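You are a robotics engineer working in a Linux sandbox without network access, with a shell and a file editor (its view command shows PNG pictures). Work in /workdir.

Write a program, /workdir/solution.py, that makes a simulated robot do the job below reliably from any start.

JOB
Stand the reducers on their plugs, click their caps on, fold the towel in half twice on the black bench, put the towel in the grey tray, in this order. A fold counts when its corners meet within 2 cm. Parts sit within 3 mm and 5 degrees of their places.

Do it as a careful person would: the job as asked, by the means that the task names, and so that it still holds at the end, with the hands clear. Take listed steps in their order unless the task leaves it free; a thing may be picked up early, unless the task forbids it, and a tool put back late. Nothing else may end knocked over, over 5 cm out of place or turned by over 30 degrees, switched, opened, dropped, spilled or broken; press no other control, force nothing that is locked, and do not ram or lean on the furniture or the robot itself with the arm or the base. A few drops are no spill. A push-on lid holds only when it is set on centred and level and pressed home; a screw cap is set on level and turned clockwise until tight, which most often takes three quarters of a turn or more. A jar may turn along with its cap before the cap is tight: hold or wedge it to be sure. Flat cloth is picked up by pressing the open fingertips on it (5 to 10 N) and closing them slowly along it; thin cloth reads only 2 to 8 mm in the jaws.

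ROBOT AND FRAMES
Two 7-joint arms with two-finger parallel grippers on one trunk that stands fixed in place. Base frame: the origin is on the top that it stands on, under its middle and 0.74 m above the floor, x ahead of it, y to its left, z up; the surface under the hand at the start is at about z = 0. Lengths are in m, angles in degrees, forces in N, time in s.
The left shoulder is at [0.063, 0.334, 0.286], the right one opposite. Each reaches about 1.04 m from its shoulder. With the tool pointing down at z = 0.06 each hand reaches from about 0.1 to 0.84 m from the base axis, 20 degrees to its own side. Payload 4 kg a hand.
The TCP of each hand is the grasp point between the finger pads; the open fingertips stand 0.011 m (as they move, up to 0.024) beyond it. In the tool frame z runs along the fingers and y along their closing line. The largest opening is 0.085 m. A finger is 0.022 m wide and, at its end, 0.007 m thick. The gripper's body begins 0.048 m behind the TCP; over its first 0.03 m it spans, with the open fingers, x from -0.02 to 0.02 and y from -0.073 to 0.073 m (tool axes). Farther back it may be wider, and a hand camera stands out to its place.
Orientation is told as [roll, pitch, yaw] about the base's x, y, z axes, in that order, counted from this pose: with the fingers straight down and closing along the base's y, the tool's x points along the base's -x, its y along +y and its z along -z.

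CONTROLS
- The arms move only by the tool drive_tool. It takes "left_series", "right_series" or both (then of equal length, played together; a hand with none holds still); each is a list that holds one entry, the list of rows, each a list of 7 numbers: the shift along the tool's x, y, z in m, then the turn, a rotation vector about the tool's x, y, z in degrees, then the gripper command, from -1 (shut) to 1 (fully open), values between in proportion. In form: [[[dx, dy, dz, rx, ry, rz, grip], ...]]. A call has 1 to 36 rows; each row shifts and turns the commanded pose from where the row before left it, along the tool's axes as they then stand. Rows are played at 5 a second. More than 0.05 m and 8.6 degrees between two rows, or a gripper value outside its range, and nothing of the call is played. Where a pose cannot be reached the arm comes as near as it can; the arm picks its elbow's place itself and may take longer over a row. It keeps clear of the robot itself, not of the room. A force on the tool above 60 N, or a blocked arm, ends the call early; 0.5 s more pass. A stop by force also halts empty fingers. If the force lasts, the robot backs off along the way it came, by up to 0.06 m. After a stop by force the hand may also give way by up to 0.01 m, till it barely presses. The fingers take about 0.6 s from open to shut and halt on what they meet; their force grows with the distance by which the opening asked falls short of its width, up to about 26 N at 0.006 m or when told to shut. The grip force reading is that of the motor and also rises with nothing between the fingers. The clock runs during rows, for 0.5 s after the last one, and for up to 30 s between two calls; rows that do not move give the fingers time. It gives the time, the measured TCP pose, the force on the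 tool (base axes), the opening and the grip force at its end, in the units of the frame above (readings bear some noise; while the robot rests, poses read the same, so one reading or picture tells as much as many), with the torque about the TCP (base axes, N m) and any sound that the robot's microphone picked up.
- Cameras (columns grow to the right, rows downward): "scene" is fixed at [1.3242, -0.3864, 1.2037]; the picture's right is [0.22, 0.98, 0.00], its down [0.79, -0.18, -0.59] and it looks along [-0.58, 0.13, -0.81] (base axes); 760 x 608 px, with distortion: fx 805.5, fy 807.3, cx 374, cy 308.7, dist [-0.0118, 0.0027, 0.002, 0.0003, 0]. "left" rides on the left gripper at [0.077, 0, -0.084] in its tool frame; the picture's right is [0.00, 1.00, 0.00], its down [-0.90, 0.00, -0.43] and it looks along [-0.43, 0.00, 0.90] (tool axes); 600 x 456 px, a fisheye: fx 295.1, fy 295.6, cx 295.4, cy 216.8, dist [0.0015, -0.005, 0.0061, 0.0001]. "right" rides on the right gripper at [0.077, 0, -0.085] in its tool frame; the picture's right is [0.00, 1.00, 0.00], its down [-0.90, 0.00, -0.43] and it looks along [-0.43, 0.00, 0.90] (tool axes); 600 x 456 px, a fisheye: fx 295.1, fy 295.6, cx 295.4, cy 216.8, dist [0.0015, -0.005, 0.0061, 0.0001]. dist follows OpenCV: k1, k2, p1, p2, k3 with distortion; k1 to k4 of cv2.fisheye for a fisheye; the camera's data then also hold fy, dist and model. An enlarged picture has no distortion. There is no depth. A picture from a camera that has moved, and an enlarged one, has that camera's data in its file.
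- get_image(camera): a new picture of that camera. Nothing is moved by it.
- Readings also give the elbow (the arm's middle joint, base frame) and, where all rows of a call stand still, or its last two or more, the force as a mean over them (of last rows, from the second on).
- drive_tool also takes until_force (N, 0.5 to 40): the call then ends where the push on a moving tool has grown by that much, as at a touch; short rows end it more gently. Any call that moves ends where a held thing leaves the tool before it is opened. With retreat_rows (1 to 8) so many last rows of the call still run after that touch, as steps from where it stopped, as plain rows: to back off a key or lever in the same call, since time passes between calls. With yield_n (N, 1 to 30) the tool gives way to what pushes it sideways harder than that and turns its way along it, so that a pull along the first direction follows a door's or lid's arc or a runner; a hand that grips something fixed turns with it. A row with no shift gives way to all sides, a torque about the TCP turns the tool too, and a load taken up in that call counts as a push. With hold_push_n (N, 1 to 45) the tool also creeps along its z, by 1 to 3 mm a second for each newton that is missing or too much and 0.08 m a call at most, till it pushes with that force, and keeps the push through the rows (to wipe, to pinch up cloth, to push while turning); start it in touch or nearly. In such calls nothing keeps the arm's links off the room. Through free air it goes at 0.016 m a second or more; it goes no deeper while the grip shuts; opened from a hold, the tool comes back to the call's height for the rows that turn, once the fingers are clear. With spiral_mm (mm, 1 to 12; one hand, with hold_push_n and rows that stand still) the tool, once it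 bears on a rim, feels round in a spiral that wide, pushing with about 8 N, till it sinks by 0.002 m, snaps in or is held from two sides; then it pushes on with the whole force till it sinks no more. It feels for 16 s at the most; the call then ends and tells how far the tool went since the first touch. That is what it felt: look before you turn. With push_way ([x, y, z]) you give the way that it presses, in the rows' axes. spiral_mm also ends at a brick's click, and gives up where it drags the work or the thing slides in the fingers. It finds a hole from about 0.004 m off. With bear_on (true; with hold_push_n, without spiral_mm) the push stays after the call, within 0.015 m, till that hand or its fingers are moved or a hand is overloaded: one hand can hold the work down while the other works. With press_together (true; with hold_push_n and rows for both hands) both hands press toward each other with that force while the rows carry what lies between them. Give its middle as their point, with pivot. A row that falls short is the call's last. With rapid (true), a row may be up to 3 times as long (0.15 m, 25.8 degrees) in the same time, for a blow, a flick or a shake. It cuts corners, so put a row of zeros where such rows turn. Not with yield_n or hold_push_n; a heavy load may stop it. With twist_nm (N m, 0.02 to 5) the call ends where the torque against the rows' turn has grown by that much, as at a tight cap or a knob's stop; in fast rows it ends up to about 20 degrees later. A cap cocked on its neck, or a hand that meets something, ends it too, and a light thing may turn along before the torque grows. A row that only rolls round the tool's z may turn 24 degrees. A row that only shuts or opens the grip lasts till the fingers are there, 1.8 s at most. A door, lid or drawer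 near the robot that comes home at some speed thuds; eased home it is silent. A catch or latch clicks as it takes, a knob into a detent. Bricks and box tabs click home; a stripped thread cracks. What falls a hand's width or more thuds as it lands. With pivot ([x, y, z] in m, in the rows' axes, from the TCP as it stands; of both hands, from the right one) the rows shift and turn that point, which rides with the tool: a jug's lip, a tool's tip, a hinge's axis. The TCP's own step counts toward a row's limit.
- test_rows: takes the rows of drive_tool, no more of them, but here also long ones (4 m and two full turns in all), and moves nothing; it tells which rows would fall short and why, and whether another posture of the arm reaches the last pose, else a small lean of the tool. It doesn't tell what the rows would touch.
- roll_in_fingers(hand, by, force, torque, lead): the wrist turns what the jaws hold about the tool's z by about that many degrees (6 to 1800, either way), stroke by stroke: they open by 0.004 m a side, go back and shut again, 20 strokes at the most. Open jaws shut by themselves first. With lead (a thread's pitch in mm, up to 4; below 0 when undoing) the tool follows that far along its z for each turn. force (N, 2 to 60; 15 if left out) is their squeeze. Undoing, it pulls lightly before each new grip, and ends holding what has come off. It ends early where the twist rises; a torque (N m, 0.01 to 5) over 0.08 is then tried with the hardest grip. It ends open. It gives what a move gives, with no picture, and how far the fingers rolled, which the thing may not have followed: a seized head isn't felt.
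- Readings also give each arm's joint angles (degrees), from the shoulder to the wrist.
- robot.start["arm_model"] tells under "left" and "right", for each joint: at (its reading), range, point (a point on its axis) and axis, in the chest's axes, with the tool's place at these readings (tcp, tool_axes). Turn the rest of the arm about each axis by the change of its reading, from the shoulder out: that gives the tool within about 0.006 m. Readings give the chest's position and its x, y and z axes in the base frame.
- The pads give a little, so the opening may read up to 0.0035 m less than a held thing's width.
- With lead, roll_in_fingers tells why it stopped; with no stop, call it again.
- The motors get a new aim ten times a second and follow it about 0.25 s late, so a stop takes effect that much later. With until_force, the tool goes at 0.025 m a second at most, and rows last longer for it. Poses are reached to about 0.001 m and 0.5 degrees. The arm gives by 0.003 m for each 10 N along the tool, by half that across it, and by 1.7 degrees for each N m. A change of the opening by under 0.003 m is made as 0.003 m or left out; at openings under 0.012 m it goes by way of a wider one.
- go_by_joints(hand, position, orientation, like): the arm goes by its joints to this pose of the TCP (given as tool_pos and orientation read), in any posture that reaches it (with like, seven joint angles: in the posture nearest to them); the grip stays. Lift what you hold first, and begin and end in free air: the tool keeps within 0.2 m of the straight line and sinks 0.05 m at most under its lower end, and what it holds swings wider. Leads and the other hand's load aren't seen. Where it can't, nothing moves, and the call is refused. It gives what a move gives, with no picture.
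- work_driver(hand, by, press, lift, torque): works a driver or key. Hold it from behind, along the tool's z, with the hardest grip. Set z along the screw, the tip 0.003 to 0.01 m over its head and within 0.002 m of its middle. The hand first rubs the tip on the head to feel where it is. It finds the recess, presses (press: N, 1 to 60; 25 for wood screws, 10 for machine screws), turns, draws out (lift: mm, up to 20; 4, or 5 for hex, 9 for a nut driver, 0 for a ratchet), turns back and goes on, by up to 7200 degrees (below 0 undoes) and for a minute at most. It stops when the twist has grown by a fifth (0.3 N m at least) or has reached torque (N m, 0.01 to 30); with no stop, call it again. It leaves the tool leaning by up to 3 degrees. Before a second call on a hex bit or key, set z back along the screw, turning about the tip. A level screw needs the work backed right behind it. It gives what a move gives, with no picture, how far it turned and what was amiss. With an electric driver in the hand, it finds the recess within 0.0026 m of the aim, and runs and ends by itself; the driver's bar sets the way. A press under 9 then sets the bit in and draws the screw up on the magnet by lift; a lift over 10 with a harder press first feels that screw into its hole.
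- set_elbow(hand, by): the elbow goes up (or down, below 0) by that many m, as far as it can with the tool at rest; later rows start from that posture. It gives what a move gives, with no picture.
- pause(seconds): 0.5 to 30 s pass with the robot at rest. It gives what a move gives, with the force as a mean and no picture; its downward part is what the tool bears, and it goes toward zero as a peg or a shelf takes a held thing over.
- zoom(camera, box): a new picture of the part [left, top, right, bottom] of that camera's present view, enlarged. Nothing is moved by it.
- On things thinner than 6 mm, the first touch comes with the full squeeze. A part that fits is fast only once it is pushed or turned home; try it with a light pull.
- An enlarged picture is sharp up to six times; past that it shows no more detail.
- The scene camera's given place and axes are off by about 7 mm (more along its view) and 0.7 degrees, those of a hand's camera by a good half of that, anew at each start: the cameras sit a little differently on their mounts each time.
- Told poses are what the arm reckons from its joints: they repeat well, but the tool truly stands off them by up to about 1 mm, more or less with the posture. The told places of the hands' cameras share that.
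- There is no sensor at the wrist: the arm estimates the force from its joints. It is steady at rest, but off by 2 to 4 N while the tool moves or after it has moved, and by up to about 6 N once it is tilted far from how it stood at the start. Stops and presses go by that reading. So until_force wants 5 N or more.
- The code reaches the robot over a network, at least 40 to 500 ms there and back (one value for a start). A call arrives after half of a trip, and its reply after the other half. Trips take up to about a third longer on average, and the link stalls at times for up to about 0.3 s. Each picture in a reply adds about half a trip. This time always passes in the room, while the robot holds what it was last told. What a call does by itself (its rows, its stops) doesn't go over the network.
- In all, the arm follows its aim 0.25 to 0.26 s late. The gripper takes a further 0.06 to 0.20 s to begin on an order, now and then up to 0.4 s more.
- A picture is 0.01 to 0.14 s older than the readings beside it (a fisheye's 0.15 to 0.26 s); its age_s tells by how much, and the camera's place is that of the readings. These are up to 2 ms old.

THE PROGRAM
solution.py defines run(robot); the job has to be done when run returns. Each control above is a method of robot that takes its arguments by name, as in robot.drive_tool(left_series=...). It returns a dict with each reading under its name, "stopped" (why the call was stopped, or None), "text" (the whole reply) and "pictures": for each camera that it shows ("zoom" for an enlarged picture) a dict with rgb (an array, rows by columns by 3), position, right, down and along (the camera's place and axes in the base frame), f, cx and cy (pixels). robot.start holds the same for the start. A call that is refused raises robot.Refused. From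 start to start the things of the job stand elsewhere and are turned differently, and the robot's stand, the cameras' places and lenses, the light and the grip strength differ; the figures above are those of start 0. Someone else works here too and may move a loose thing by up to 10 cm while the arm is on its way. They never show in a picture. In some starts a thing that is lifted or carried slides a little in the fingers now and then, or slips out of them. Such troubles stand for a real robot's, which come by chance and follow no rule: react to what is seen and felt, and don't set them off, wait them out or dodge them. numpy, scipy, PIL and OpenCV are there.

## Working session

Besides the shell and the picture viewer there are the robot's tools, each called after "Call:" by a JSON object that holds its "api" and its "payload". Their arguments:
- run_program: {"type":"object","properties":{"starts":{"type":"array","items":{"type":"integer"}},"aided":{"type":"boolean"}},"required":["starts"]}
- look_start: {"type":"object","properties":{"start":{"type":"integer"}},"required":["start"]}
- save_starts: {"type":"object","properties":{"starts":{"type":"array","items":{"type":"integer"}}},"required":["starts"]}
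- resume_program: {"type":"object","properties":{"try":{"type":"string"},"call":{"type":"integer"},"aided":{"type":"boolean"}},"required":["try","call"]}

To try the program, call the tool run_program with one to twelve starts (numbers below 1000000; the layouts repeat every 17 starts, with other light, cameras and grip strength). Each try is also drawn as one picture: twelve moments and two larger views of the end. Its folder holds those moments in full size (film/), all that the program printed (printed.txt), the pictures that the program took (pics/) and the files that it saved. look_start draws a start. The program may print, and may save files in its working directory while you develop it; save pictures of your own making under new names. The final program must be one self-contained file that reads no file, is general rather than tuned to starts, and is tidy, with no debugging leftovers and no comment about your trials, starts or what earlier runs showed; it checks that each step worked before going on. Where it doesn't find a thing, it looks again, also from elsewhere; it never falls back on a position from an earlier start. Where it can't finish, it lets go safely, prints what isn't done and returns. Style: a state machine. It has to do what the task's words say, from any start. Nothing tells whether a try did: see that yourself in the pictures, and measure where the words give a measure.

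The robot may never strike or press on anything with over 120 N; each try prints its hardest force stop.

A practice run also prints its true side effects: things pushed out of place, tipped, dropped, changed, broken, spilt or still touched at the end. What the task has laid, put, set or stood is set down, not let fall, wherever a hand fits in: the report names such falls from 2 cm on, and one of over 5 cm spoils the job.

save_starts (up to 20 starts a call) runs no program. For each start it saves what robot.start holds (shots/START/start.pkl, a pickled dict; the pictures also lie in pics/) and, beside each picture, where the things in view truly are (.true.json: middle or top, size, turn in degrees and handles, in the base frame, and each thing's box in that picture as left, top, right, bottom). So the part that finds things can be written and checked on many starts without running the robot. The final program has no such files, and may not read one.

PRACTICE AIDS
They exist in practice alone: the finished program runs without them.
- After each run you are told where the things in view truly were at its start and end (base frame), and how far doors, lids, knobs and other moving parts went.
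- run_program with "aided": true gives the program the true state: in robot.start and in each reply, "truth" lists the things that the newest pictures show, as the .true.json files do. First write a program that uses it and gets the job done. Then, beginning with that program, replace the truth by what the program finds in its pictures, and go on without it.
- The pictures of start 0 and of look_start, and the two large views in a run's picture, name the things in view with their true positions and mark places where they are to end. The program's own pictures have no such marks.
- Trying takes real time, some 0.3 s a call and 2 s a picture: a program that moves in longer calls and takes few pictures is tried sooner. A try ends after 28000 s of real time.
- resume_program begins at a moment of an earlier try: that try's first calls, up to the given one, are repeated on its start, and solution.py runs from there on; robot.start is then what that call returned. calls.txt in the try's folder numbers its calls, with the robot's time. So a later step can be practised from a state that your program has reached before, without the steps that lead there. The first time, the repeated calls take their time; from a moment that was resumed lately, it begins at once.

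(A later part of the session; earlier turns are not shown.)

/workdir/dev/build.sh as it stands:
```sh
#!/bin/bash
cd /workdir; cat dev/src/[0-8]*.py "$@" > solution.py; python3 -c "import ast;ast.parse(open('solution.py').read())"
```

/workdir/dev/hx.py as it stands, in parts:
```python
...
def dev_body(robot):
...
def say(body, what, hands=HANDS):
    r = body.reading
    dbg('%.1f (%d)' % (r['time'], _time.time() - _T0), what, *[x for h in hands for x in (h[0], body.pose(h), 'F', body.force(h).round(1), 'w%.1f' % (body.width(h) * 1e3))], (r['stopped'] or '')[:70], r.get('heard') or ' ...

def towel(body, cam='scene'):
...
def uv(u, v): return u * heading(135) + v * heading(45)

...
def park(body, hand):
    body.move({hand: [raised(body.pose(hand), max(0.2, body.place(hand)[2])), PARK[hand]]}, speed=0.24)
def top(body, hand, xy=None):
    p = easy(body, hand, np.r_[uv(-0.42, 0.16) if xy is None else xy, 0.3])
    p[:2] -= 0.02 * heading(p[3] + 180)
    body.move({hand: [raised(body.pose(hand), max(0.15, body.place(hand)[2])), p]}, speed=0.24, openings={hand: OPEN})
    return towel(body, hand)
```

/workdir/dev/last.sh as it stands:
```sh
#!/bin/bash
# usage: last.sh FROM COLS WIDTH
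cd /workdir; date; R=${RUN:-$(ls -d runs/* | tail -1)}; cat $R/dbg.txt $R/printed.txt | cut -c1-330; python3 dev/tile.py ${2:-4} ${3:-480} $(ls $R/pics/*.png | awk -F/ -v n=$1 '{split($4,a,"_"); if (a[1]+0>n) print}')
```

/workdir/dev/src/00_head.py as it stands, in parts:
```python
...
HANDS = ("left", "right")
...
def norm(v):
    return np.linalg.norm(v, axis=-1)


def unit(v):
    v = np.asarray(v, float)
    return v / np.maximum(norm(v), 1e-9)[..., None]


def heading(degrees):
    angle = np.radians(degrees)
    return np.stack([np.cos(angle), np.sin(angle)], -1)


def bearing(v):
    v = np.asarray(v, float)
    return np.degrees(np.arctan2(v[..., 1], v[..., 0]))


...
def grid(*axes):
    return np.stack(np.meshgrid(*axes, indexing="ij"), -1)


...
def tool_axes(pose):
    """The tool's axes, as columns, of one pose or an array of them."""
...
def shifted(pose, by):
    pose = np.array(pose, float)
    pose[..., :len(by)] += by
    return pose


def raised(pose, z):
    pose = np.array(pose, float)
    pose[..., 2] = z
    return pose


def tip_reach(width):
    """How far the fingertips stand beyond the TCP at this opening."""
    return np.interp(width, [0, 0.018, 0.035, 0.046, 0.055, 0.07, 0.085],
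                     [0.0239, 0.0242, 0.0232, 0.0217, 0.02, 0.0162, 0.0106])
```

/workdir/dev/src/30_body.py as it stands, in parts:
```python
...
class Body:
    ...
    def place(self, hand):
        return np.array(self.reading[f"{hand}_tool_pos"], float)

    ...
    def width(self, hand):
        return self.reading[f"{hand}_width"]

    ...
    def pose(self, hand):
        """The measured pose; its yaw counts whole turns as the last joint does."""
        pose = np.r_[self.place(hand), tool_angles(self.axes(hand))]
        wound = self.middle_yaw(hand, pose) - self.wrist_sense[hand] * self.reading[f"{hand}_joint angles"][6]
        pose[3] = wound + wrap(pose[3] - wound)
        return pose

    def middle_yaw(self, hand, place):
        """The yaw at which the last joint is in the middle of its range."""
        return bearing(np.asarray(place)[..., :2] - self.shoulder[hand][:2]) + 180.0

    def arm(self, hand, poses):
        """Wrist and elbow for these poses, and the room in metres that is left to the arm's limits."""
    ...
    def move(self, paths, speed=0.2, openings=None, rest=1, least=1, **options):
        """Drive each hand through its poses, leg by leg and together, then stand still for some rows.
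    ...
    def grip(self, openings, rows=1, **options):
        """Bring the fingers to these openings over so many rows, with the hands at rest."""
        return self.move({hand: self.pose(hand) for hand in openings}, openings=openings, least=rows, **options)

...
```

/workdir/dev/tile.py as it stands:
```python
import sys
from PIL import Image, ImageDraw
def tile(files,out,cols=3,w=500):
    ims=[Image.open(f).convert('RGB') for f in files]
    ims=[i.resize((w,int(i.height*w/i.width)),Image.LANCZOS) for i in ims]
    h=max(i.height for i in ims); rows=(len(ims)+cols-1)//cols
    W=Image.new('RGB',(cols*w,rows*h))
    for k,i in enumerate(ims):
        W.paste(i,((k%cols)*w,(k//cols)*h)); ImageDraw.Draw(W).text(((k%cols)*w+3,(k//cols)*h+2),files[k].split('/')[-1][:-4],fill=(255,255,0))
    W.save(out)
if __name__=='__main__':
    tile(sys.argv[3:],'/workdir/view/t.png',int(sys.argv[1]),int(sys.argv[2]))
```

```bash
cd /workdir; dev/last.sh 470 4 400
```

```text
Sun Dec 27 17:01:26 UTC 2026
l [12.0 40.0 0 8 5] z0 5.0 zs 25.3 F 8.1 dt 2.9 w 1.5 corner [0.288 1.7 5.1]
r [12.0 40.0 0 8 5] z0 1.0 zs 25.6 F 8.2 dt 2.9 w 2.5 corner [-0.348 -4.3 -1.3]
l [12.0 40.0 0 8 10] z0 12.0 zs 25.5 F 8.1 dt 5.2 w 2.0 corner [-0.847 -3.3 15.5]
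r [12.0 40.0 0 8 10] z0 5.0 zs 25.3 F 8.2 dt 5.2 w 2.7 corner [-0.346 -3.3 2.2]
l [12.0 60.0 0 8 7] z0 14.0 zs 25.2 F 8.7 dt 9.0 w 2.7 corner [-0.464 -2.9 18.1]
r [12.0 60.0 0 8 7] z0 1.0 zs 25.4 F 8.3 dt 9.0 w 6.7 corner [0.355 -5.6 12.4]
l [20.0 60.0 0 8 7] z0 16.0 zs 25.2 F 9.5 dt 9.1 w 2.7 corner [-0.986 -2.9 23.1]
r [20.0 60.0 0 8 7] z0 1.0 zs 25.1 F 7.9 dt 9.1 w 2.5 corner [-0.152 -5.6 9.1]
l [8.0 30.0 0 8 5] z0 16.0 zs 25.6 F 7.6 dt 7.6 w 2.5 corner [-0.246 -4.9 17.1]
r [8.0 30.0 0 8 5] z0 3.0 zs 25.7 F 7.2 dt 7.6 w 2.5 corner [0.199 -0.017 -5.2]
l [20.0 30.0 0 8 5] z0 17.0 zs 25.5 F 8.5 dt 7.7 w 2.5 corner [-15.5 -2.1 -2.2]
r [20.0 30.0 0 8 5] z0 1.0 zs 25.9 F 8.3 dt 7.7 w 2.5 corner [-0.421 -5.5 -11.8]
l [20.0 40.0 90 8 5] z0 5.0 zs 25.7 F 6.1 dt 2.2 w 2.0 corner [-19.6 -2.1 11.7]
r [20.0 40.0 90 8 5] z0 1.0 zs 25.5 F 7.0 dt 2.2 w 2.5 corner [-25.1 0.785 3.4]
l [15.0 60.0 90 8 7] z0 12.0 zs 24.2 F 8.4 dt 4.0 w 2.0 corner [-12.1 -0.041 11.6]
r [15.0 60.0 90 8 7] z0 1.0 zs 24.0 F 7.5 dt 4.0 w 1.5 corner [-6.4 0.450 12.3]
l [20.0 40.0 45 8 5] z0 3.0 zs 25.6 F 8.4 dt 6.5 w 2.5 corner [-7.5 -4.4 -10.2]
r [20.0 40.0 45 8 5] z0 3.0 zs 25.4 F 7.8 dt 6.5 w 2.5 corner [-3.9 3.8 -1.4]
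l [20.0 60.0 45 8 7] z0 4.0 zs 25.5 F 6.9 dt 8.3 w 2.5 corner [-11.9 11.3 10.7]
r [20.0 60.0 45 8 7] z0 -18.0 zs 25.2 F 8.6 dt 8.3 w 0.000 corner [2.6 -37.3 -62.2]
l [12.0 40.0 0 3 5] z0 1.0 zs 25.7 F 3.1 dt 4.6 w 2.5 corner [-6.4 -5.3 -6.1]
r [12.0 40.0 0 3 5] z0 -36.0 zs 25.5 F 2.9 dt 4.6 w 0.000 corner [-8.7 -9.7 -83.9]
l [12.0 40.0 0 14 5] z0 1.0 zs 25.2 F 13.2 dt 8.2 w 2.5 corner [-6.6 1.8 -5.8]
r [12.0 40.0 0 14 5] z0 -58.0 zs 25.1 F 14.6 dt 8.2 w 0.000 corner [-1.9 -19.7 -100.3]
  towel [[0.296 -0.040 0.011] [0.435 0.197 0.001] [0.698 -0.056 -0.079] [0.613 -0.245 0.001]] sides [0.275 0.374 0.222 0.378] diag [0.412 0.476] {'centre': [0.523, -0.022, -0.003], 'top_z': 0.017, 'lies_open': 0.84}
  towel [[0.296 -0.040 0.011] [0.435 0.197 0.001] [0.698 -0.056 -0.079] [0.613 -0.245 0.001]] sides [0.275 0.374 0.222 0.378] diag [0.412 0.476] {'centre': [0.523, -0.022, -0.003], 'top_z': 0.017, 'lies_open': 0.84}Traceback (most recent call last):
  File "/workdir/dev/tile.py", line 12, in <module>
    tile(sys.argv[3:],'/workdir/view/t.png',int(sys.argv[1]),int(sys.argv[2]))
    ~~~~^^^^^^^^^^^^^^^^^^^^^^^^^^^^^^^^^^^^^^^^^^^^^^^^^^^^^^^^^^^^^^^^^^^^^^
  File "/workdir/dev/tile.py", line 6, in tile
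    h=max(i.height for i in ims); rows=(len(ims)+cols-1)//cols
ValueError: max() iterable argument is empty
```

```bash
cd /workdir; cat >> dev/hx.py <<'E'

def corners(body):
    r = body.robot.get_image(camera='scene')
    return np.array([x for x in r['truth'] if x['name'] == 'towel'][0]['own_corners'])

def upright(body, hand, xyz, yaw):
    mid = body.middle_yaw(hand, xyz)
    return np.r_[xyz, mid + (yaw - mid + 90) % 180 - 90, 0, 0]

def pinch2(body, where, opening=0.03, inset=0.008, keep=True, force=6, over=0.12):
    """where: hand -> (xy, inward direction in degrees[, yaw]); the inner finger stays put"""
    P = {h: upright(body, h, np.r_[w[0] + inset * heading(w[1]), tip_reach(opening) + 0.0015], w[1] + 90) for h, w in where.items()}
    for h, w in where.items():
        if len(w) > 2: P[h][3] = w[2]
    body.move({h: [raised(body.pose(h), max(over, body.place(h)[2])), raised(P[h], over), raised(P[h], 0.04), P[h]] for h in P}, openings={h: opening for h in P})
    body.move({h: shifted(body.pose(h), heading(where[h][1]) * opening / 2 * keep) for h in P}, openings={h: 0.0 for h in P}, least=5, hold_push_n=force)
    say(body, 'shut', list(P))
    body.move({h: raised(body.pose(h), 0.04) for h in P})
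    return {h: body.pose(h) for h in P}

def bis(c, k): return bearing(unit(c[k - 1, :2] - c[k, :2]) + unit(c[(k + 1) % 4, :2] - c[k, :2]))

def duo(body, legs, **k):
    """legs: list of (left xyz, right xyz, left yaw, right yaw)"""
    def p(h, xyz, yaw):
        o = grid(np.arange(-50., 51, 5), np.arange(-50., 51, 5)).reshape(-1, 2)
        poses = np.c_[np.tile(np.r_[xyz, yaw], (len(o), 1)), o]
        poses[:, :3] -= tool_axes(poses)[..., 2] * 0.024
        return poses[(norm(o) + 3000 * np.maximum(0.008 - body.arm(h, poses)[2], 0)).argmin()]
    body.move({'left': [p('left', l[0], l[2]) for l in legs], 'right': [p('right', l[1], l[3]) for l in legs]}, **k)
    say(body, 'duo')
E
cat > dev/e5.py <<'E'

def run(robot):
    body = dev_body(robot)
    c = corners(body)
    P = pinch2(body, {'left': (c[1, :2], bis(c, 1)), 'right': (c[2, :2], bis(c, 2))})
    towel(body)
    yl, yr = P['left'][3], P['right'][3]
    def leg(mid, ang, z, gap): return (np.r_[mid + heading(ang) * gap / 2, z], np.r_[mid - heading(ang) * gap / 2, z], yl + (ang - 135) * 0.5, yr + (ang - 135) * 0.5)
    duo(body, [leg(uv(-0.44, 0.22), 135, 0.2, 0.33), leg(uv(-0.44, 0.22), 120, 0.32, 0.33), leg(uv(-0.56, 0.22), 45, 0.32, 0.335)], speed=0.15, rest=3)
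    towel(body)
    duo(body, [leg(uv(-0.60, 0.22), 45, 0.28, 0.335), leg(uv(-0.49, 0.22), 45, 0.13, 0.335), leg(uv(-0.30, 0.22), 45, 0.012, 0.335)], speed=0.12)
    towel(body)
    body.grip({h: 0.02 for h in HANDS})
    body.move({h: raised(body.pose(h), 0.15) for h in HANDS})
    park(body, 'left'); top(body, 'right')
E
dev/build.sh dev/hx.py dev/e5.py
```

```text
(no output)
```

Call:
{"api": "resume_program", "payload": {"try": "012_start1", "call": 324, "aided": true}}

```text
start 1: the program ran to its end; ended at 520 s after 14 calls; force stops 0; side effects: none; picture: runs/014_start1/film.png
truly, at the start (base frame, m): large reducer middle [0.919, -0.383, 0.023], turned 167.0 degrees; large reducer middle [0.763, -0.408, 0.023], turned -86.0 degrees; large reducer middle [0.711, -0.279, 0.023], turned 152.0 degrees; small reducer middle [0.845, -0.304, 0.02], turned -171.0 degrees; small reducer middle [0.821, -0.53, 0.02], turned 50.0 degrees; small reducer middle [0.766, -0.215, 0.02], turned -1.0 degrees; red dust cap middle [0.618, -0.243, 0.006], turned 142.0 degrees; red dust cap middle [0.638, -0.123, 0.006], turned -48.0 degrees; red dust cap middle [0.502, -0.314, 0.006], turned -46.0 degrees; yellow dust cap middle [0.463, -0.251, 0.006], turned -55.0 degrees; yellow dust cap middle [0.492, -0.057, 0.006], turned 88.0 degrees; yellow dust cap middle [0.571, -0.158, 0.006], turned 57.0 degrees; towel middle [0.381, -0.154, 0.027], its own corners [[0.456, -0.217, 0.001], [0.369, -0.261, 0.001], [0.374, -0.218, 0.033], [0.412, -0.032, 0.001]], 22% lying open; black bench top [0.376, -0.26, 0.0], turned 135.0 degrees; towel tray top [0.229, 0.1, 0.004], turned 139.0 degrees; fittings leaflet middle [0.471, -0.613, 0.133], turned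 149.0 degrees
truly, at the end (base frame, m): large reducer middle [0.682, -0.521, 0.035], turned 127.0 degrees; large reducer middle [0.629, -0.467, 0.035], turned -85.0 degrees; large reducer middle [0.576, -0.414, 0.035], turned 139.0 degrees; small reducer middle [0.68, -0.416, 0.032], turned -173.0 degrees; small reducer middle [0.733, -0.469, 0.032], turned 76.0 degrees; small reducer middle [0.626, -0.363, 0.032], turned 2.0 degrees; red dust cap middle [0.629, -0.467, 0.054], turned 147.0 degrees; red dust cap middle [0.682, -0.521, 0.054], turned -58.0 degrees; red dust cap middle [0.576, -0.414, 0.054], turned -14.0 degrees; yellow dust cap middle [0.626, -0.363, 0.049], turned -54.0 degrees; yellow dust cap middle [0.733, -0.469, 0.049], turned 90.0 degrees; yellow dust cap middle [0.68, -0.417, 0.05], turned 70.0 degrees; towel middle [0.459, -0.138, 0.004], its own corners [[0.67, -0.071, 0.001], [0.472, 0.092, 0.002], [0.28, -0.204, 0.006], [0.411, -0.303, 0.001]], 83% lying open; black bench top [0.376, -0.26, 0.0], turned 135.0 degrees; towel tray top [0.229, 0.1, 0.004], turned 139.0 degrees; grey tray middle [0.229, 0.1, 0.013], turned 139.0 degrees
```

```bash
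cd /workdir; dev/last.sh 370 4 480; tail -1 $(ls -d runs/* | tail -1)/calls.txt
```

```text
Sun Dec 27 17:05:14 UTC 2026
499.8 (7) shut l [0.382 0.000 0.026 183.4 -0.100 0.100] F [-0.700 2.8 7.7] w1.5 r [0.613 -0.251 0.026 270.7 0.200 -0.100] F [0.500 2.1 6.6] w2.0  
  towel [[0.203 -0.206 0.013] [0.382 0.000 0.021] [0.612 -0.248 0.010] [0.484 -0.416 0.012]] sides [0.273 0.338 0.211 0.351] diag [0.411 0.428] {'centre': [0.432, -0.208, 0.004], 'top_z': 0.032, 'lies_open': 0.86}
506.5 (19) duo l [0.662 -0.115 0.342 138.1 25.1 0.000] F [-0.300 0.100 0.400] w1.5 r [0.432 -0.358 0.344 225.9 -0.100 -0.200] F [1.4 0.700 0.900] w1.3  
  towel [[0.660 -0.102 0.045] [0.668 -0.121 0.329] [0.447 -0.358 0.288] [0.407 -0.363 0.069]] sides [0.285 0.327 0.223 0.364] diag [0.412 0.441] {'centre': [0.553, -0.236, 0.181], 'top_z': 0.329, 'lies_open': 0.25}
511.6 (29) duo l [0.486 0.061 0.036 138.6 0.100 -0.100] F [1.8 1.0 0.600] w1.5 r [0.252 -0.173 0.036 225.8 -4.7 0.000] F [0.700 -0.500 1.6] w1.3  
  towel [[0.670 -0.071 0.001] [0.487 0.060 0.020] [0.283 -0.190 0.009] [0.411 -0.303 0.001]] sides [0.226 0.323 0.171 0.348] diag [0.405 0.371] {'centre': [0.46, -0.138, 0.005], 'top_z': 0.034, 'lies_open': 0.79}
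  towel [[0.670 -0.071 0.001] [0.472 0.092 0.002] [0.280 -0.204 0.006] [0.411 -0.303 0.001]] sides [0.256 0.353 0.164 0.348] diag [0.412 0.400] {'centre': [0.459, -0.138, 0.004], 'top_z': 0.035, 'lies_open': 0.83}
338 520.1 s get_image
```

View /workdir/view/t.png

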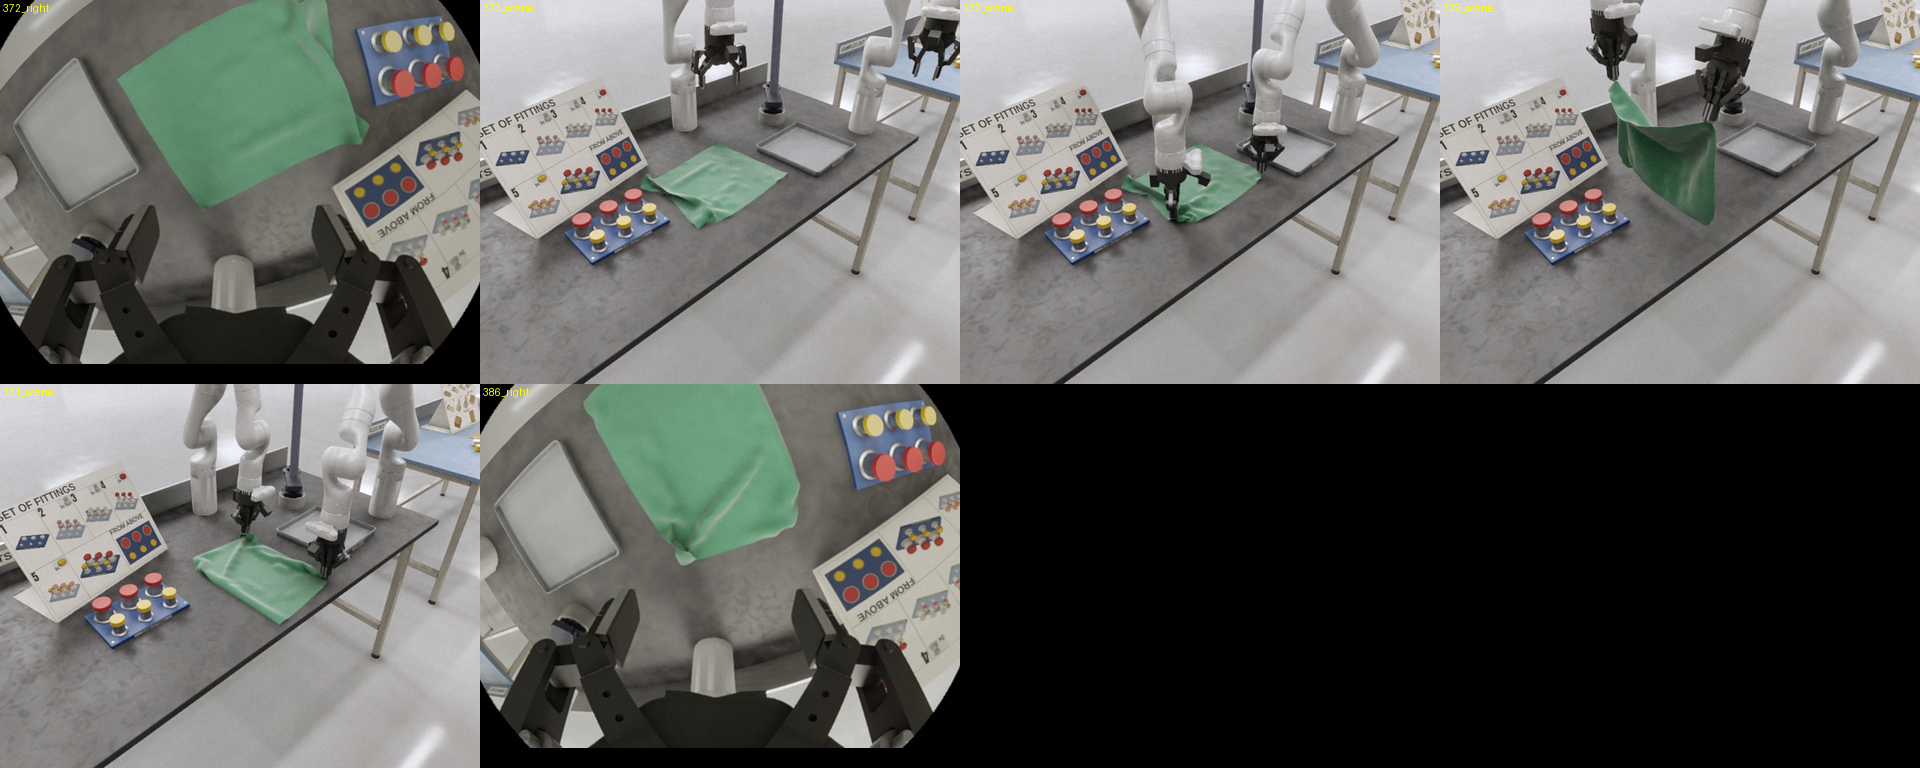

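```bash
cd /workdir; cat > dev/e6.py <<'E'

def run(robot):
    body = dev_body(robot)
    c = corners(body)
    P = pinch2(body, {'left': (c[1, :2], bis(c, 1)), 'right': (c[0, :2], bis(c, 0))}, over=0.2)
    towel(body); towel(body, 'left'); towel(body, 'right')
    yl, yr = P['left'][3], P['right'][3]
    def leg(v, z, gap=0.26): return (np.r_[uv(-0.43 + gap / 2, v), z], np.r_[uv(-0.43 - gap / 2, v), z], yl, yr)
    duo(body, [leg(0.3, 0.15, 0.24), leg(0.2, 0.4, 0.24)], speed=0.15, rest=3)
    towel(body)
    duo(body, [leg(0.0, 0.4)], speed=0.1, rest=5)
    towel(body)
    duo(body, [leg(0.1, 0.30)], speed=0.1, rest=0)
    towel(body)
    duo(body, [leg(0.25, 0.14), leg(0.39, 0.012)], speed=0.12)
    towel(body); towel(body, 'left'); towel(body, 'right')
    body.grip({h: 0.02 for h in HANDS})
    body.move({h: raised(body.pose(h), 0.15) for h in HANDS})
    park(body, 'left'); top(body, 'right', uv(-0.43, 0.27))
E
dev/build.sh dev/hx.py dev/e6.py
```

```text
(no output)
```

Call:
{"api": "resume_program", "payload": {"try": "014_start1", "call": 338, "aided": true}}

```text
start 1: the program ran to its end; ended at 553 s after 22 calls; force stops 0; side effects: none; picture: runs/015_start1/film.png
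truly, at the start (base frame, m): large reducer middle [0.919, -0.383, 0.023], turned 167.0 degrees; large reducer middle [0.763, -0.408, 0.023], turned -86.0 degrees; large reducer middle [0.711, -0.279, 0.023], turned 152.0 degrees; small reducer middle [0.845, -0.304, 0.02], turned -171.0 degrees; small reducer middle [0.821, -0.53, 0.02], turned 50.0 degrees; small reducer middle [0.766, -0.215, 0.02], turned -1.0 degrees; red dust cap middle [0.618, -0.243, 0.006], turned 142.0 degrees; red dust cap middle [0.638, -0.123, 0.006], turned -48.0 degrees; red dust cap middle [0.502, -0.314, 0.006], turned -46.0 degrees; yellow dust cap middle [0.463, -0.251, 0.006], turned -55.0 degrees; yellow dust cap middle [0.492, -0.057, 0.006], turned 88.0 degrees; yellow dust cap middle [0.571, -0.158, 0.006], turned 57.0 degrees; towel middle [0.381, -0.154, 0.027], its own corners [[0.456, -0.217, 0.001], [0.369, -0.261, 0.001], [0.374, -0.218, 0.033], [0.412, -0.032, 0.001]], 22% lying open; black bench top [0.376, -0.26, 0.0], turned 135.0 degrees; towel tray top [0.229, 0.1, 0.004], turned 139.0 degrees; fittings leaflet middle [0.471, -0.613, 0.133], turned 149.0 degrees
truly, at the end (base frame, m): large reducer middle [0.682, -0.521, 0.035], turned 127.0 degrees; large reducer middle [0.629, -0.467, 0.035], turned -85.0 degrees; large reducer middle [0.576, -0.414, 0.035], turned 139.0 degrees; small reducer middle [0.68, -0.416, 0.032], turned -173.0 degrees; small reducer middle [0.733, -0.469, 0.032], turned 76.0 degrees; small reducer middle [0.626, -0.363, 0.032], turned 2.0 degrees; red dust cap middle [0.629, -0.467, 0.054], turned 147.0 degrees; red dust cap middle [0.682, -0.521, 0.054], turned -58.0 degrees; red dust cap middle [0.576, -0.414, 0.054], turned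 -14.0 degrees; yellow dust cap middle [0.626, -0.363, 0.049], turned -54.0 degrees; yellow dust cap middle [0.733, -0.469, 0.049], turned 90.0 degrees; yellow dust cap middle [0.68, -0.417, 0.05], turned 70.0 degrees; towel middle [0.357, -0.077, 0.013], its own corners [[0.46, -0.007, 0.001], [0.499, 0.074, 0.001], [0.309, -0.097, 0.004], [0.259, -0.176, 0.001]], 50% lying open; black bench top [0.376, -0.26, 0.0], turned 135.0 degrees; towel tray top [0.229, 0.1, 0.004], turned 139.0 degrees; grey tray middle [0.229, 0.1, 0.013], turned 139.0 degrees
```

```bash
cd /workdir; dev/last.sh 388 4 480; tail -1 $(ls -d runs/* | tail -1)/calls.txt
```

```text
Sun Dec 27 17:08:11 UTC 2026
526.3 (42) shut l [0.476 0.069 0.025 188.6 0.100 -0.200] F [-0.600 1.8 5.0] w2.0 r [0.649 -0.069 0.026 271.3 0.000 -0.600] F [1.8 0.200 5.1] w0.0  
  towel [[0.666 -0.065 0.002] [0.478 0.070 0.012] [0.235 -0.171 0.017] [0.416 -0.306 0.001]] sides [0.232 0.342 0.226 0.347] diag [0.444 0.381] {'centre': [0.462, -0.137, 0.004], 'top_z': 0.023, 'lies_open': 0.85}
  towel [[0.666 -0.065 0.002] [0.478 0.070 0.012] [0.235 -0.171 0.017] [0.416 -0.306 0.001]] sides [0.232 0.342 0.226 0.347] diag [0.444 0.381] {'centre': [0.462, -0.137, 0.004], 'top_z': 0.023, 'lies_open': 0.85}
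  towel [[0.666 -0.065 0.002] [0.478 0.070 0.012] [0.235 -0.171 0.017] [0.416 -0.306 0.001]] sides [0.232 0.342 0.226 0.347] diag [0.444 0.381] {'centre': [0.462, -0.137, 0.004], 'top_z': 0.023, 'lies_open': 0.85}
532.0 (53) duo l [0.360 -0.078 0.424 188.6 0.000 -0.100] F [-0.400 0.900 1.0] w2.0 r [0.531 -0.248 0.424 271.3 0.000 0.000] F [1.3 1.8 0.800] w0.0  
  towel [[0.331 -0.063 0.162] [0.363 -0.078 0.399] [0.359 -0.001 0.053] [0.362 -0.161 0.001]] sides [0.240 0.354 0.168 0.191] diag [0.128 0.407] {'centre': [0.359, -0.09, 0.167], 'top_z': 0.409, 'lies_open': 0.18}
536.0 (60) duo l [0.212 -0.210 0.423 188.7 0.100 -5.0] F [2.1 0.900 0.000] w2.0 r [0.396 -0.395 0.424 271.3 0.000 0.000] F [-1.1 1.9 1.5] w0.0  
  towel [[0.191 -0.182 0.156] [0.215 -0.212 0.399] [0.216 -0.141 0.052] [0.220 -0.203 0.001]] sides [0.246 0.354 0.080 0.159] diag [0.115 0.398] {'centre': [0.212, -0.213, 0.167], 'top_z': 0.409, 'lies_open': 0.15}
538.4 (65) duo l [0.283 -0.141 0.324 188.7 0.000 0.100] F [-0.500 1.6 -0.400] w2.0 r [0.466 -0.325 0.324 271.3 0.000 0.100] F [-0.600 0.100 1.1] w0.0  
  towel [[0.299 -0.051 0.057] [0.285 -0.141 0.299] [0.239 -0.159 0.006] [0.221 -0.203 0.001]] sides [0.259 0.297 0.048 0.180] diag [0.134 0.311] {'centre': [0.246, -0.174, 0.089], 'top_z': 0.309, 'lies_open': 0.2}
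542.9 (74) duo l [0.489 0.063 0.036 188.6 0.100 -0.100] F [-0.600 0.300 -0.100] w2.0 r [0.672 -0.120 0.036 271.3 0.000 0.000] F [-1.3 1.8 0.300] w0.0  
  towel [[0.460 -0.007 0.001] [0.492 0.064 0.011] [0.308 -0.097 0.004] [0.259 -0.176 0.001]] sides [0.079 0.245 0.093 0.263] diag [0.177 0.335] {'centre': [0.358, -0.077, 0.014], 'top_z': 0.055, 'lies_open': 0.5}
  towel [[0.460 -0.007 0.001] [0.492 0.064 0.011] [0.308 -0.097 0.004] [0.259 -0.176 0.001]] sides [0.079 0.245 0.093 0.263] diag [0.177 0.335] {'centre': [0.358, -0.077, 0.014], 'top_z': 0.055, 'lies_open': 0.5}
  towel [[0.460 -0.007 0.001] [0.492 0.064 0.011] [0.308 -0.097 0.004] [0.259 -0.176 0.001]] sides [0.079 0.245 0.093 0.263] diag [0.177 0.335] {'centre': [0.358, -0.077, 0.014], 'top_z': 0.055, 'lies_open': 0.5}
  towel [[0.460 -0.007 0.001] [0.499 0.074 0.001] [0.309 -0.097 0.004] [0.259 -0.176 0.001]] sides [0.090 0.256 0.094 0.263] diag [0.176 0.347] {'centre': [0.357, -0.077, 0.013], 'top_z': 0.05, 'lies_open': 0.5}
360 552.6 s get_image
```

View /workdir/view/t.png

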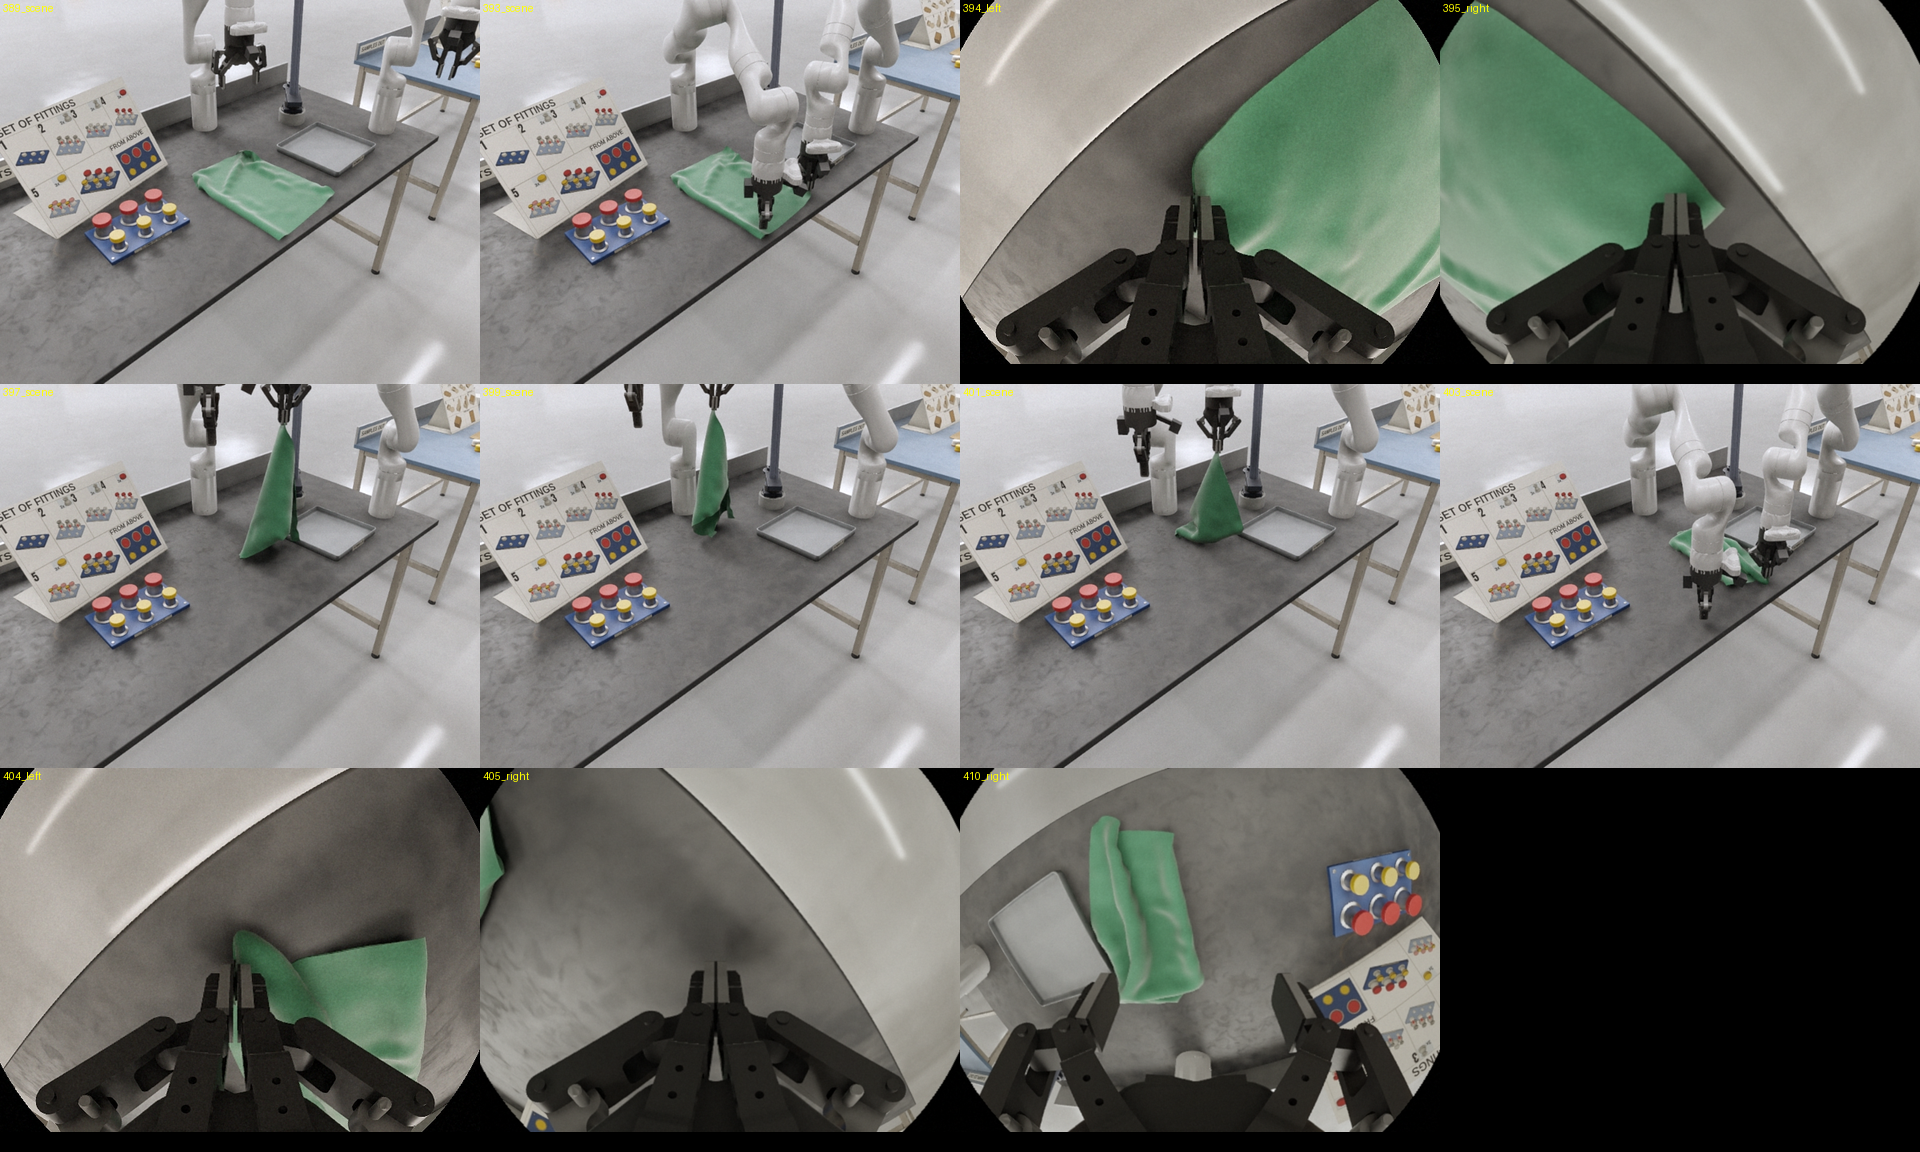

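```bash
cd /workdir; cat >> dev/hx.py <<'E'

def take(body, K, over=0.2):
    todo = dict(K)
    for inset, opening in ((0.012, 0.04), (0.014, 0.055), (0.02, 0.06)):
        c = corners(body)
        pinch2(body, {h: (c[k, :2], bis(c, k)) for h, k in todo.items()}, opening, inset, False, 8, over)
        todo = {h: k for h, k in todo.items() if body.width(h) < 0.0007}
        over = 0.05
        if not todo: break
    return {h: body.pose(h) for h in K}
E
sed -i "s/P = pinch2.*/P = take(body, {'left': 1, 'right': 0})/" dev/e6.py; dev/build.sh dev/hx.py dev/e6.py
```

```text
(no output)
```

Call:
{"api": "resume_program", "payload": {"try": "014_start1", "call": 338, "aided": true}}

```text
start 1: the program ran to its end; ended at 558 s after 27 calls; force stops 0; side effects: none; picture: runs/016_start1/film.png
truly, at the start (base frame, m): large reducer middle [0.919, -0.383, 0.023], turned 167.0 degrees; large reducer middle [0.763, -0.408, 0.023], turned -86.0 degrees; large reducer middle [0.711, -0.279, 0.023], turned 152.0 degrees; small reducer middle [0.845, -0.304, 0.02], turned -171.0 degrees; small reducer middle [0.821, -0.53, 0.02], turned 50.0 degrees; small reducer middle [0.766, -0.215, 0.02], turned -1.0 degrees; red dust cap middle [0.618, -0.243, 0.006], turned 142.0 degrees; red dust cap middle [0.638, -0.123, 0.006], turned -48.0 degrees; red dust cap middle [0.502, -0.314, 0.006], turned -46.0 degrees; yellow dust cap middle [0.463, -0.251, 0.006], turned -55.0 degrees; yellow dust cap middle [0.492, -0.057, 0.006], turned 88.0 degrees; yellow dust cap middle [0.571, -0.158, 0.006], turned 57.0 degrees; towel middle [0.381, -0.154, 0.027], its own corners [[0.456, -0.217, 0.001], [0.369, -0.261, 0.001], [0.374, -0.218, 0.033],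 [0.412, -0.032, 0.001]], 22% lying open; black bench top [0.376, -0.26, 0.0], turned 135.0 degrees; towel tray top [0.229, 0.1, 0.004], turned 139.0 degrees; fittings leaflet middle [0.471, -0.613, 0.133], turned 149.0 degrees
truly, at the end (base frame, m): large reducer middle [0.682, -0.521, 0.035], turned 127.0 degrees; large reducer middle [0.629, -0.467, 0.035], turned -85.0 degrees; large reducer middle [0.576, -0.414, 0.035], turned 139.0 degrees; small reducer middle [0.68, -0.416, 0.032], turned -173.0 degrees; small reducer middle [0.733, -0.469, 0.032], turned 76.0 degrees; small reducer middle [0.626, -0.363, 0.032], turned 2.0 degrees; red dust cap middle [0.629, -0.467, 0.054], turned 147.0 degrees; red dust cap middle [0.682, -0.521, 0.054], turned -58.0 degrees; red dust cap middle [0.576, -0.414, 0.054], turned -14.0 degrees; yellow dust cap middle [0.626, -0.363, 0.049], turned -54.0 degrees; yellow dust cap middle [0.733, -0.469, 0.049], turned 90.0 degrees; yellow dust cap middle [0.68, -0.417, 0.05], turned 70.0 degrees; towel middle [0.44, -0.221, 0.007], its own corners [[0.55, -0.283, 0.014], [0.408, -0.086, 0.008], [0.249, -0.199, 0.013], [0.451, -0.358, 0.001]], 50% lying open; black bench top [0.376, -0.26, 0.0], turned 135.0 degrees; towel tray top [0.229, 0.1, 0.004], turned 139.0 degrees; grey tray middle [0.229, 0.1, 0.013], turned 139.0 degrees
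```

```bash
cd /workdir; dev/last.sh 392 4 480; tail -1 $(ls -d runs/* | tail -1)/calls.txt
```

```text
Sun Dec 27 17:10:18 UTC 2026
527.8 (10) shut l [0.477 0.078 0.026 188.6 0.300 -0.500] F [2.3 -1.5 8.6] w2.0 r [0.658 -0.068 0.026 271.5 0.000 -0.500] F [-1.6 2.1 7.3] w0.0  
533.1 (20) shut r [0.652 -0.055 0.026 275.0 0.400 0.200] F [-2.0 3.3 8.5] w5.3  
  towel [[0.653 -0.053 0.009] [0.477 0.081 0.011] [0.247 -0.178 0.018] [0.435 -0.303 0.001]] sides [0.221 0.346 0.226 0.332] diag [0.425 0.386] {'centre': [0.476, -0.125, 0.004], 'top_z': 0.028, 'lies_open': 0.85}
  towel [[0.653 -0.053 0.009] [0.477 0.081 0.011] [0.247 -0.178 0.018] [0.435 -0.303 0.001]] sides [0.221 0.346 0.226 0.332] diag [0.425 0.386] {'centre': [0.476, -0.125, 0.004], 'top_z': 0.028, 'lies_open': 0.85}
  towel [[0.653 -0.053 0.009] [0.477 0.081 0.011] [0.247 -0.178 0.018] [0.435 -0.303 0.001]] sides [0.221 0.346 0.226 0.332] diag [0.425 0.386] {'centre': [0.476, -0.125, 0.004], 'top_z': 0.028, 'lies_open': 0.85}
538.8 (33) duo l [0.364 -0.079 0.424 188.8 0.500 -0.500] F [5.7 -4.0 0.200] w2.5 r [0.526 -0.243 0.425 275.0 0.300 0.000] F [-6.8 6.3 0.600] w3.2  
  towel [[0.526 -0.239 0.399] [0.366 -0.079 0.399] [0.354 -0.110 0.056] [0.544 -0.268 0.071]] sides [0.226 0.345 0.248 0.330] diag [0.405 0.418] {'centre': [0.454, -0.192, 0.25], 'top_z': 0.421, 'lies_open': 0.13}
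542.8 (41) duo l [0.221 -0.213 0.425 189.3 0.801 -6.0] F [18.9 -19.5 -2.0] w2.0 r [0.392 -0.391 0.424 275.3 0.900 1.2] F [-16.6 21.2 0.400] w3.5  
  towel [[0.391 -0.385 0.398] [0.224 -0.216 0.400] [0.200 -0.267 0.059] [0.392 -0.427 0.067]] sides [0.238 0.346 0.250 0.334] diag [0.407 0.429] {'centre': [0.311, -0.34, 0.25], 'top_z': 0.414, 'lies_open': 0.15}
545.1 (47) duo l [0.290 -0.156 0.328 188.5 1.3 -3.6] F [20.8 -18.7 0.300] w2.0 r [0.468 -0.326 0.323 275.1 0.300 0.400] F [-22.0 19.5 1.2] w4.0  
  towel [[0.468 -0.320 0.298] [0.294 -0.156 0.303] [0.255 -0.197 0.007] [0.445 -0.370 0.001]] sides [0.239 0.301 0.257 0.302] diag [0.381 0.400] {'centre': [0.385, -0.276, 0.155], 'top_z': 0.316, 'lies_open': 0.22}
547.6 (53) duo l [0.378 -0.073 0.210 188.0 3.7 -4.3] F [6.1 -4.1 -0.200] w2.0 r [0.547 -0.241 0.201 275.2 0.500 1.000] F [-4.5 6.1 1.2] w3.2 stopped in row 9 (left hand): the arm was blocked; the commanded pose  
  towel [[0.547 -0.236 0.176] [0.382 -0.074 0.186] [0.249 -0.199 0.013] [0.451 -0.358 0.001]] sides [0.231 0.251 0.257 0.234] diag [0.342 0.346] {'centre': [0.443, -0.214, 0.066], 'top_z': 0.199, 'lies_open': 0.51}
  towel [[0.547 -0.236 0.176] [0.382 -0.074 0.186] [0.249 -0.199 0.013] [0.451 -0.358 0.001]] sides [0.231 0.251 0.257 0.234] diag [0.342 0.346] {'centre': [0.444, -0.214, 0.066], 'top_z': 0.199, 'lies_open': 0.51}
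  towel [[0.547 -0.236 0.176] [0.382 -0.074 0.186] [0.249 -0.199 0.013] [0.451 -0.358 0.001]] sides [0.231 0.251 0.257 0.234] diag [0.342 0.346] {'centre': [0.443, -0.215, 0.066], 'top_z': 0.199, 'lies_open': 0.51}
  towel [[0.550 -0.283 0.014] [0.408 -0.086 0.008] [0.249 -0.199 0.013] [0.451 -0.358 0.001]] sides [0.243 0.195 0.257 0.125] diag [0.313 0.275] {'centre': [0.44, -0.221, 0.007], 'top_z': 0.036, 'lies_open': 0.5}
365 558.0 s get_image
```

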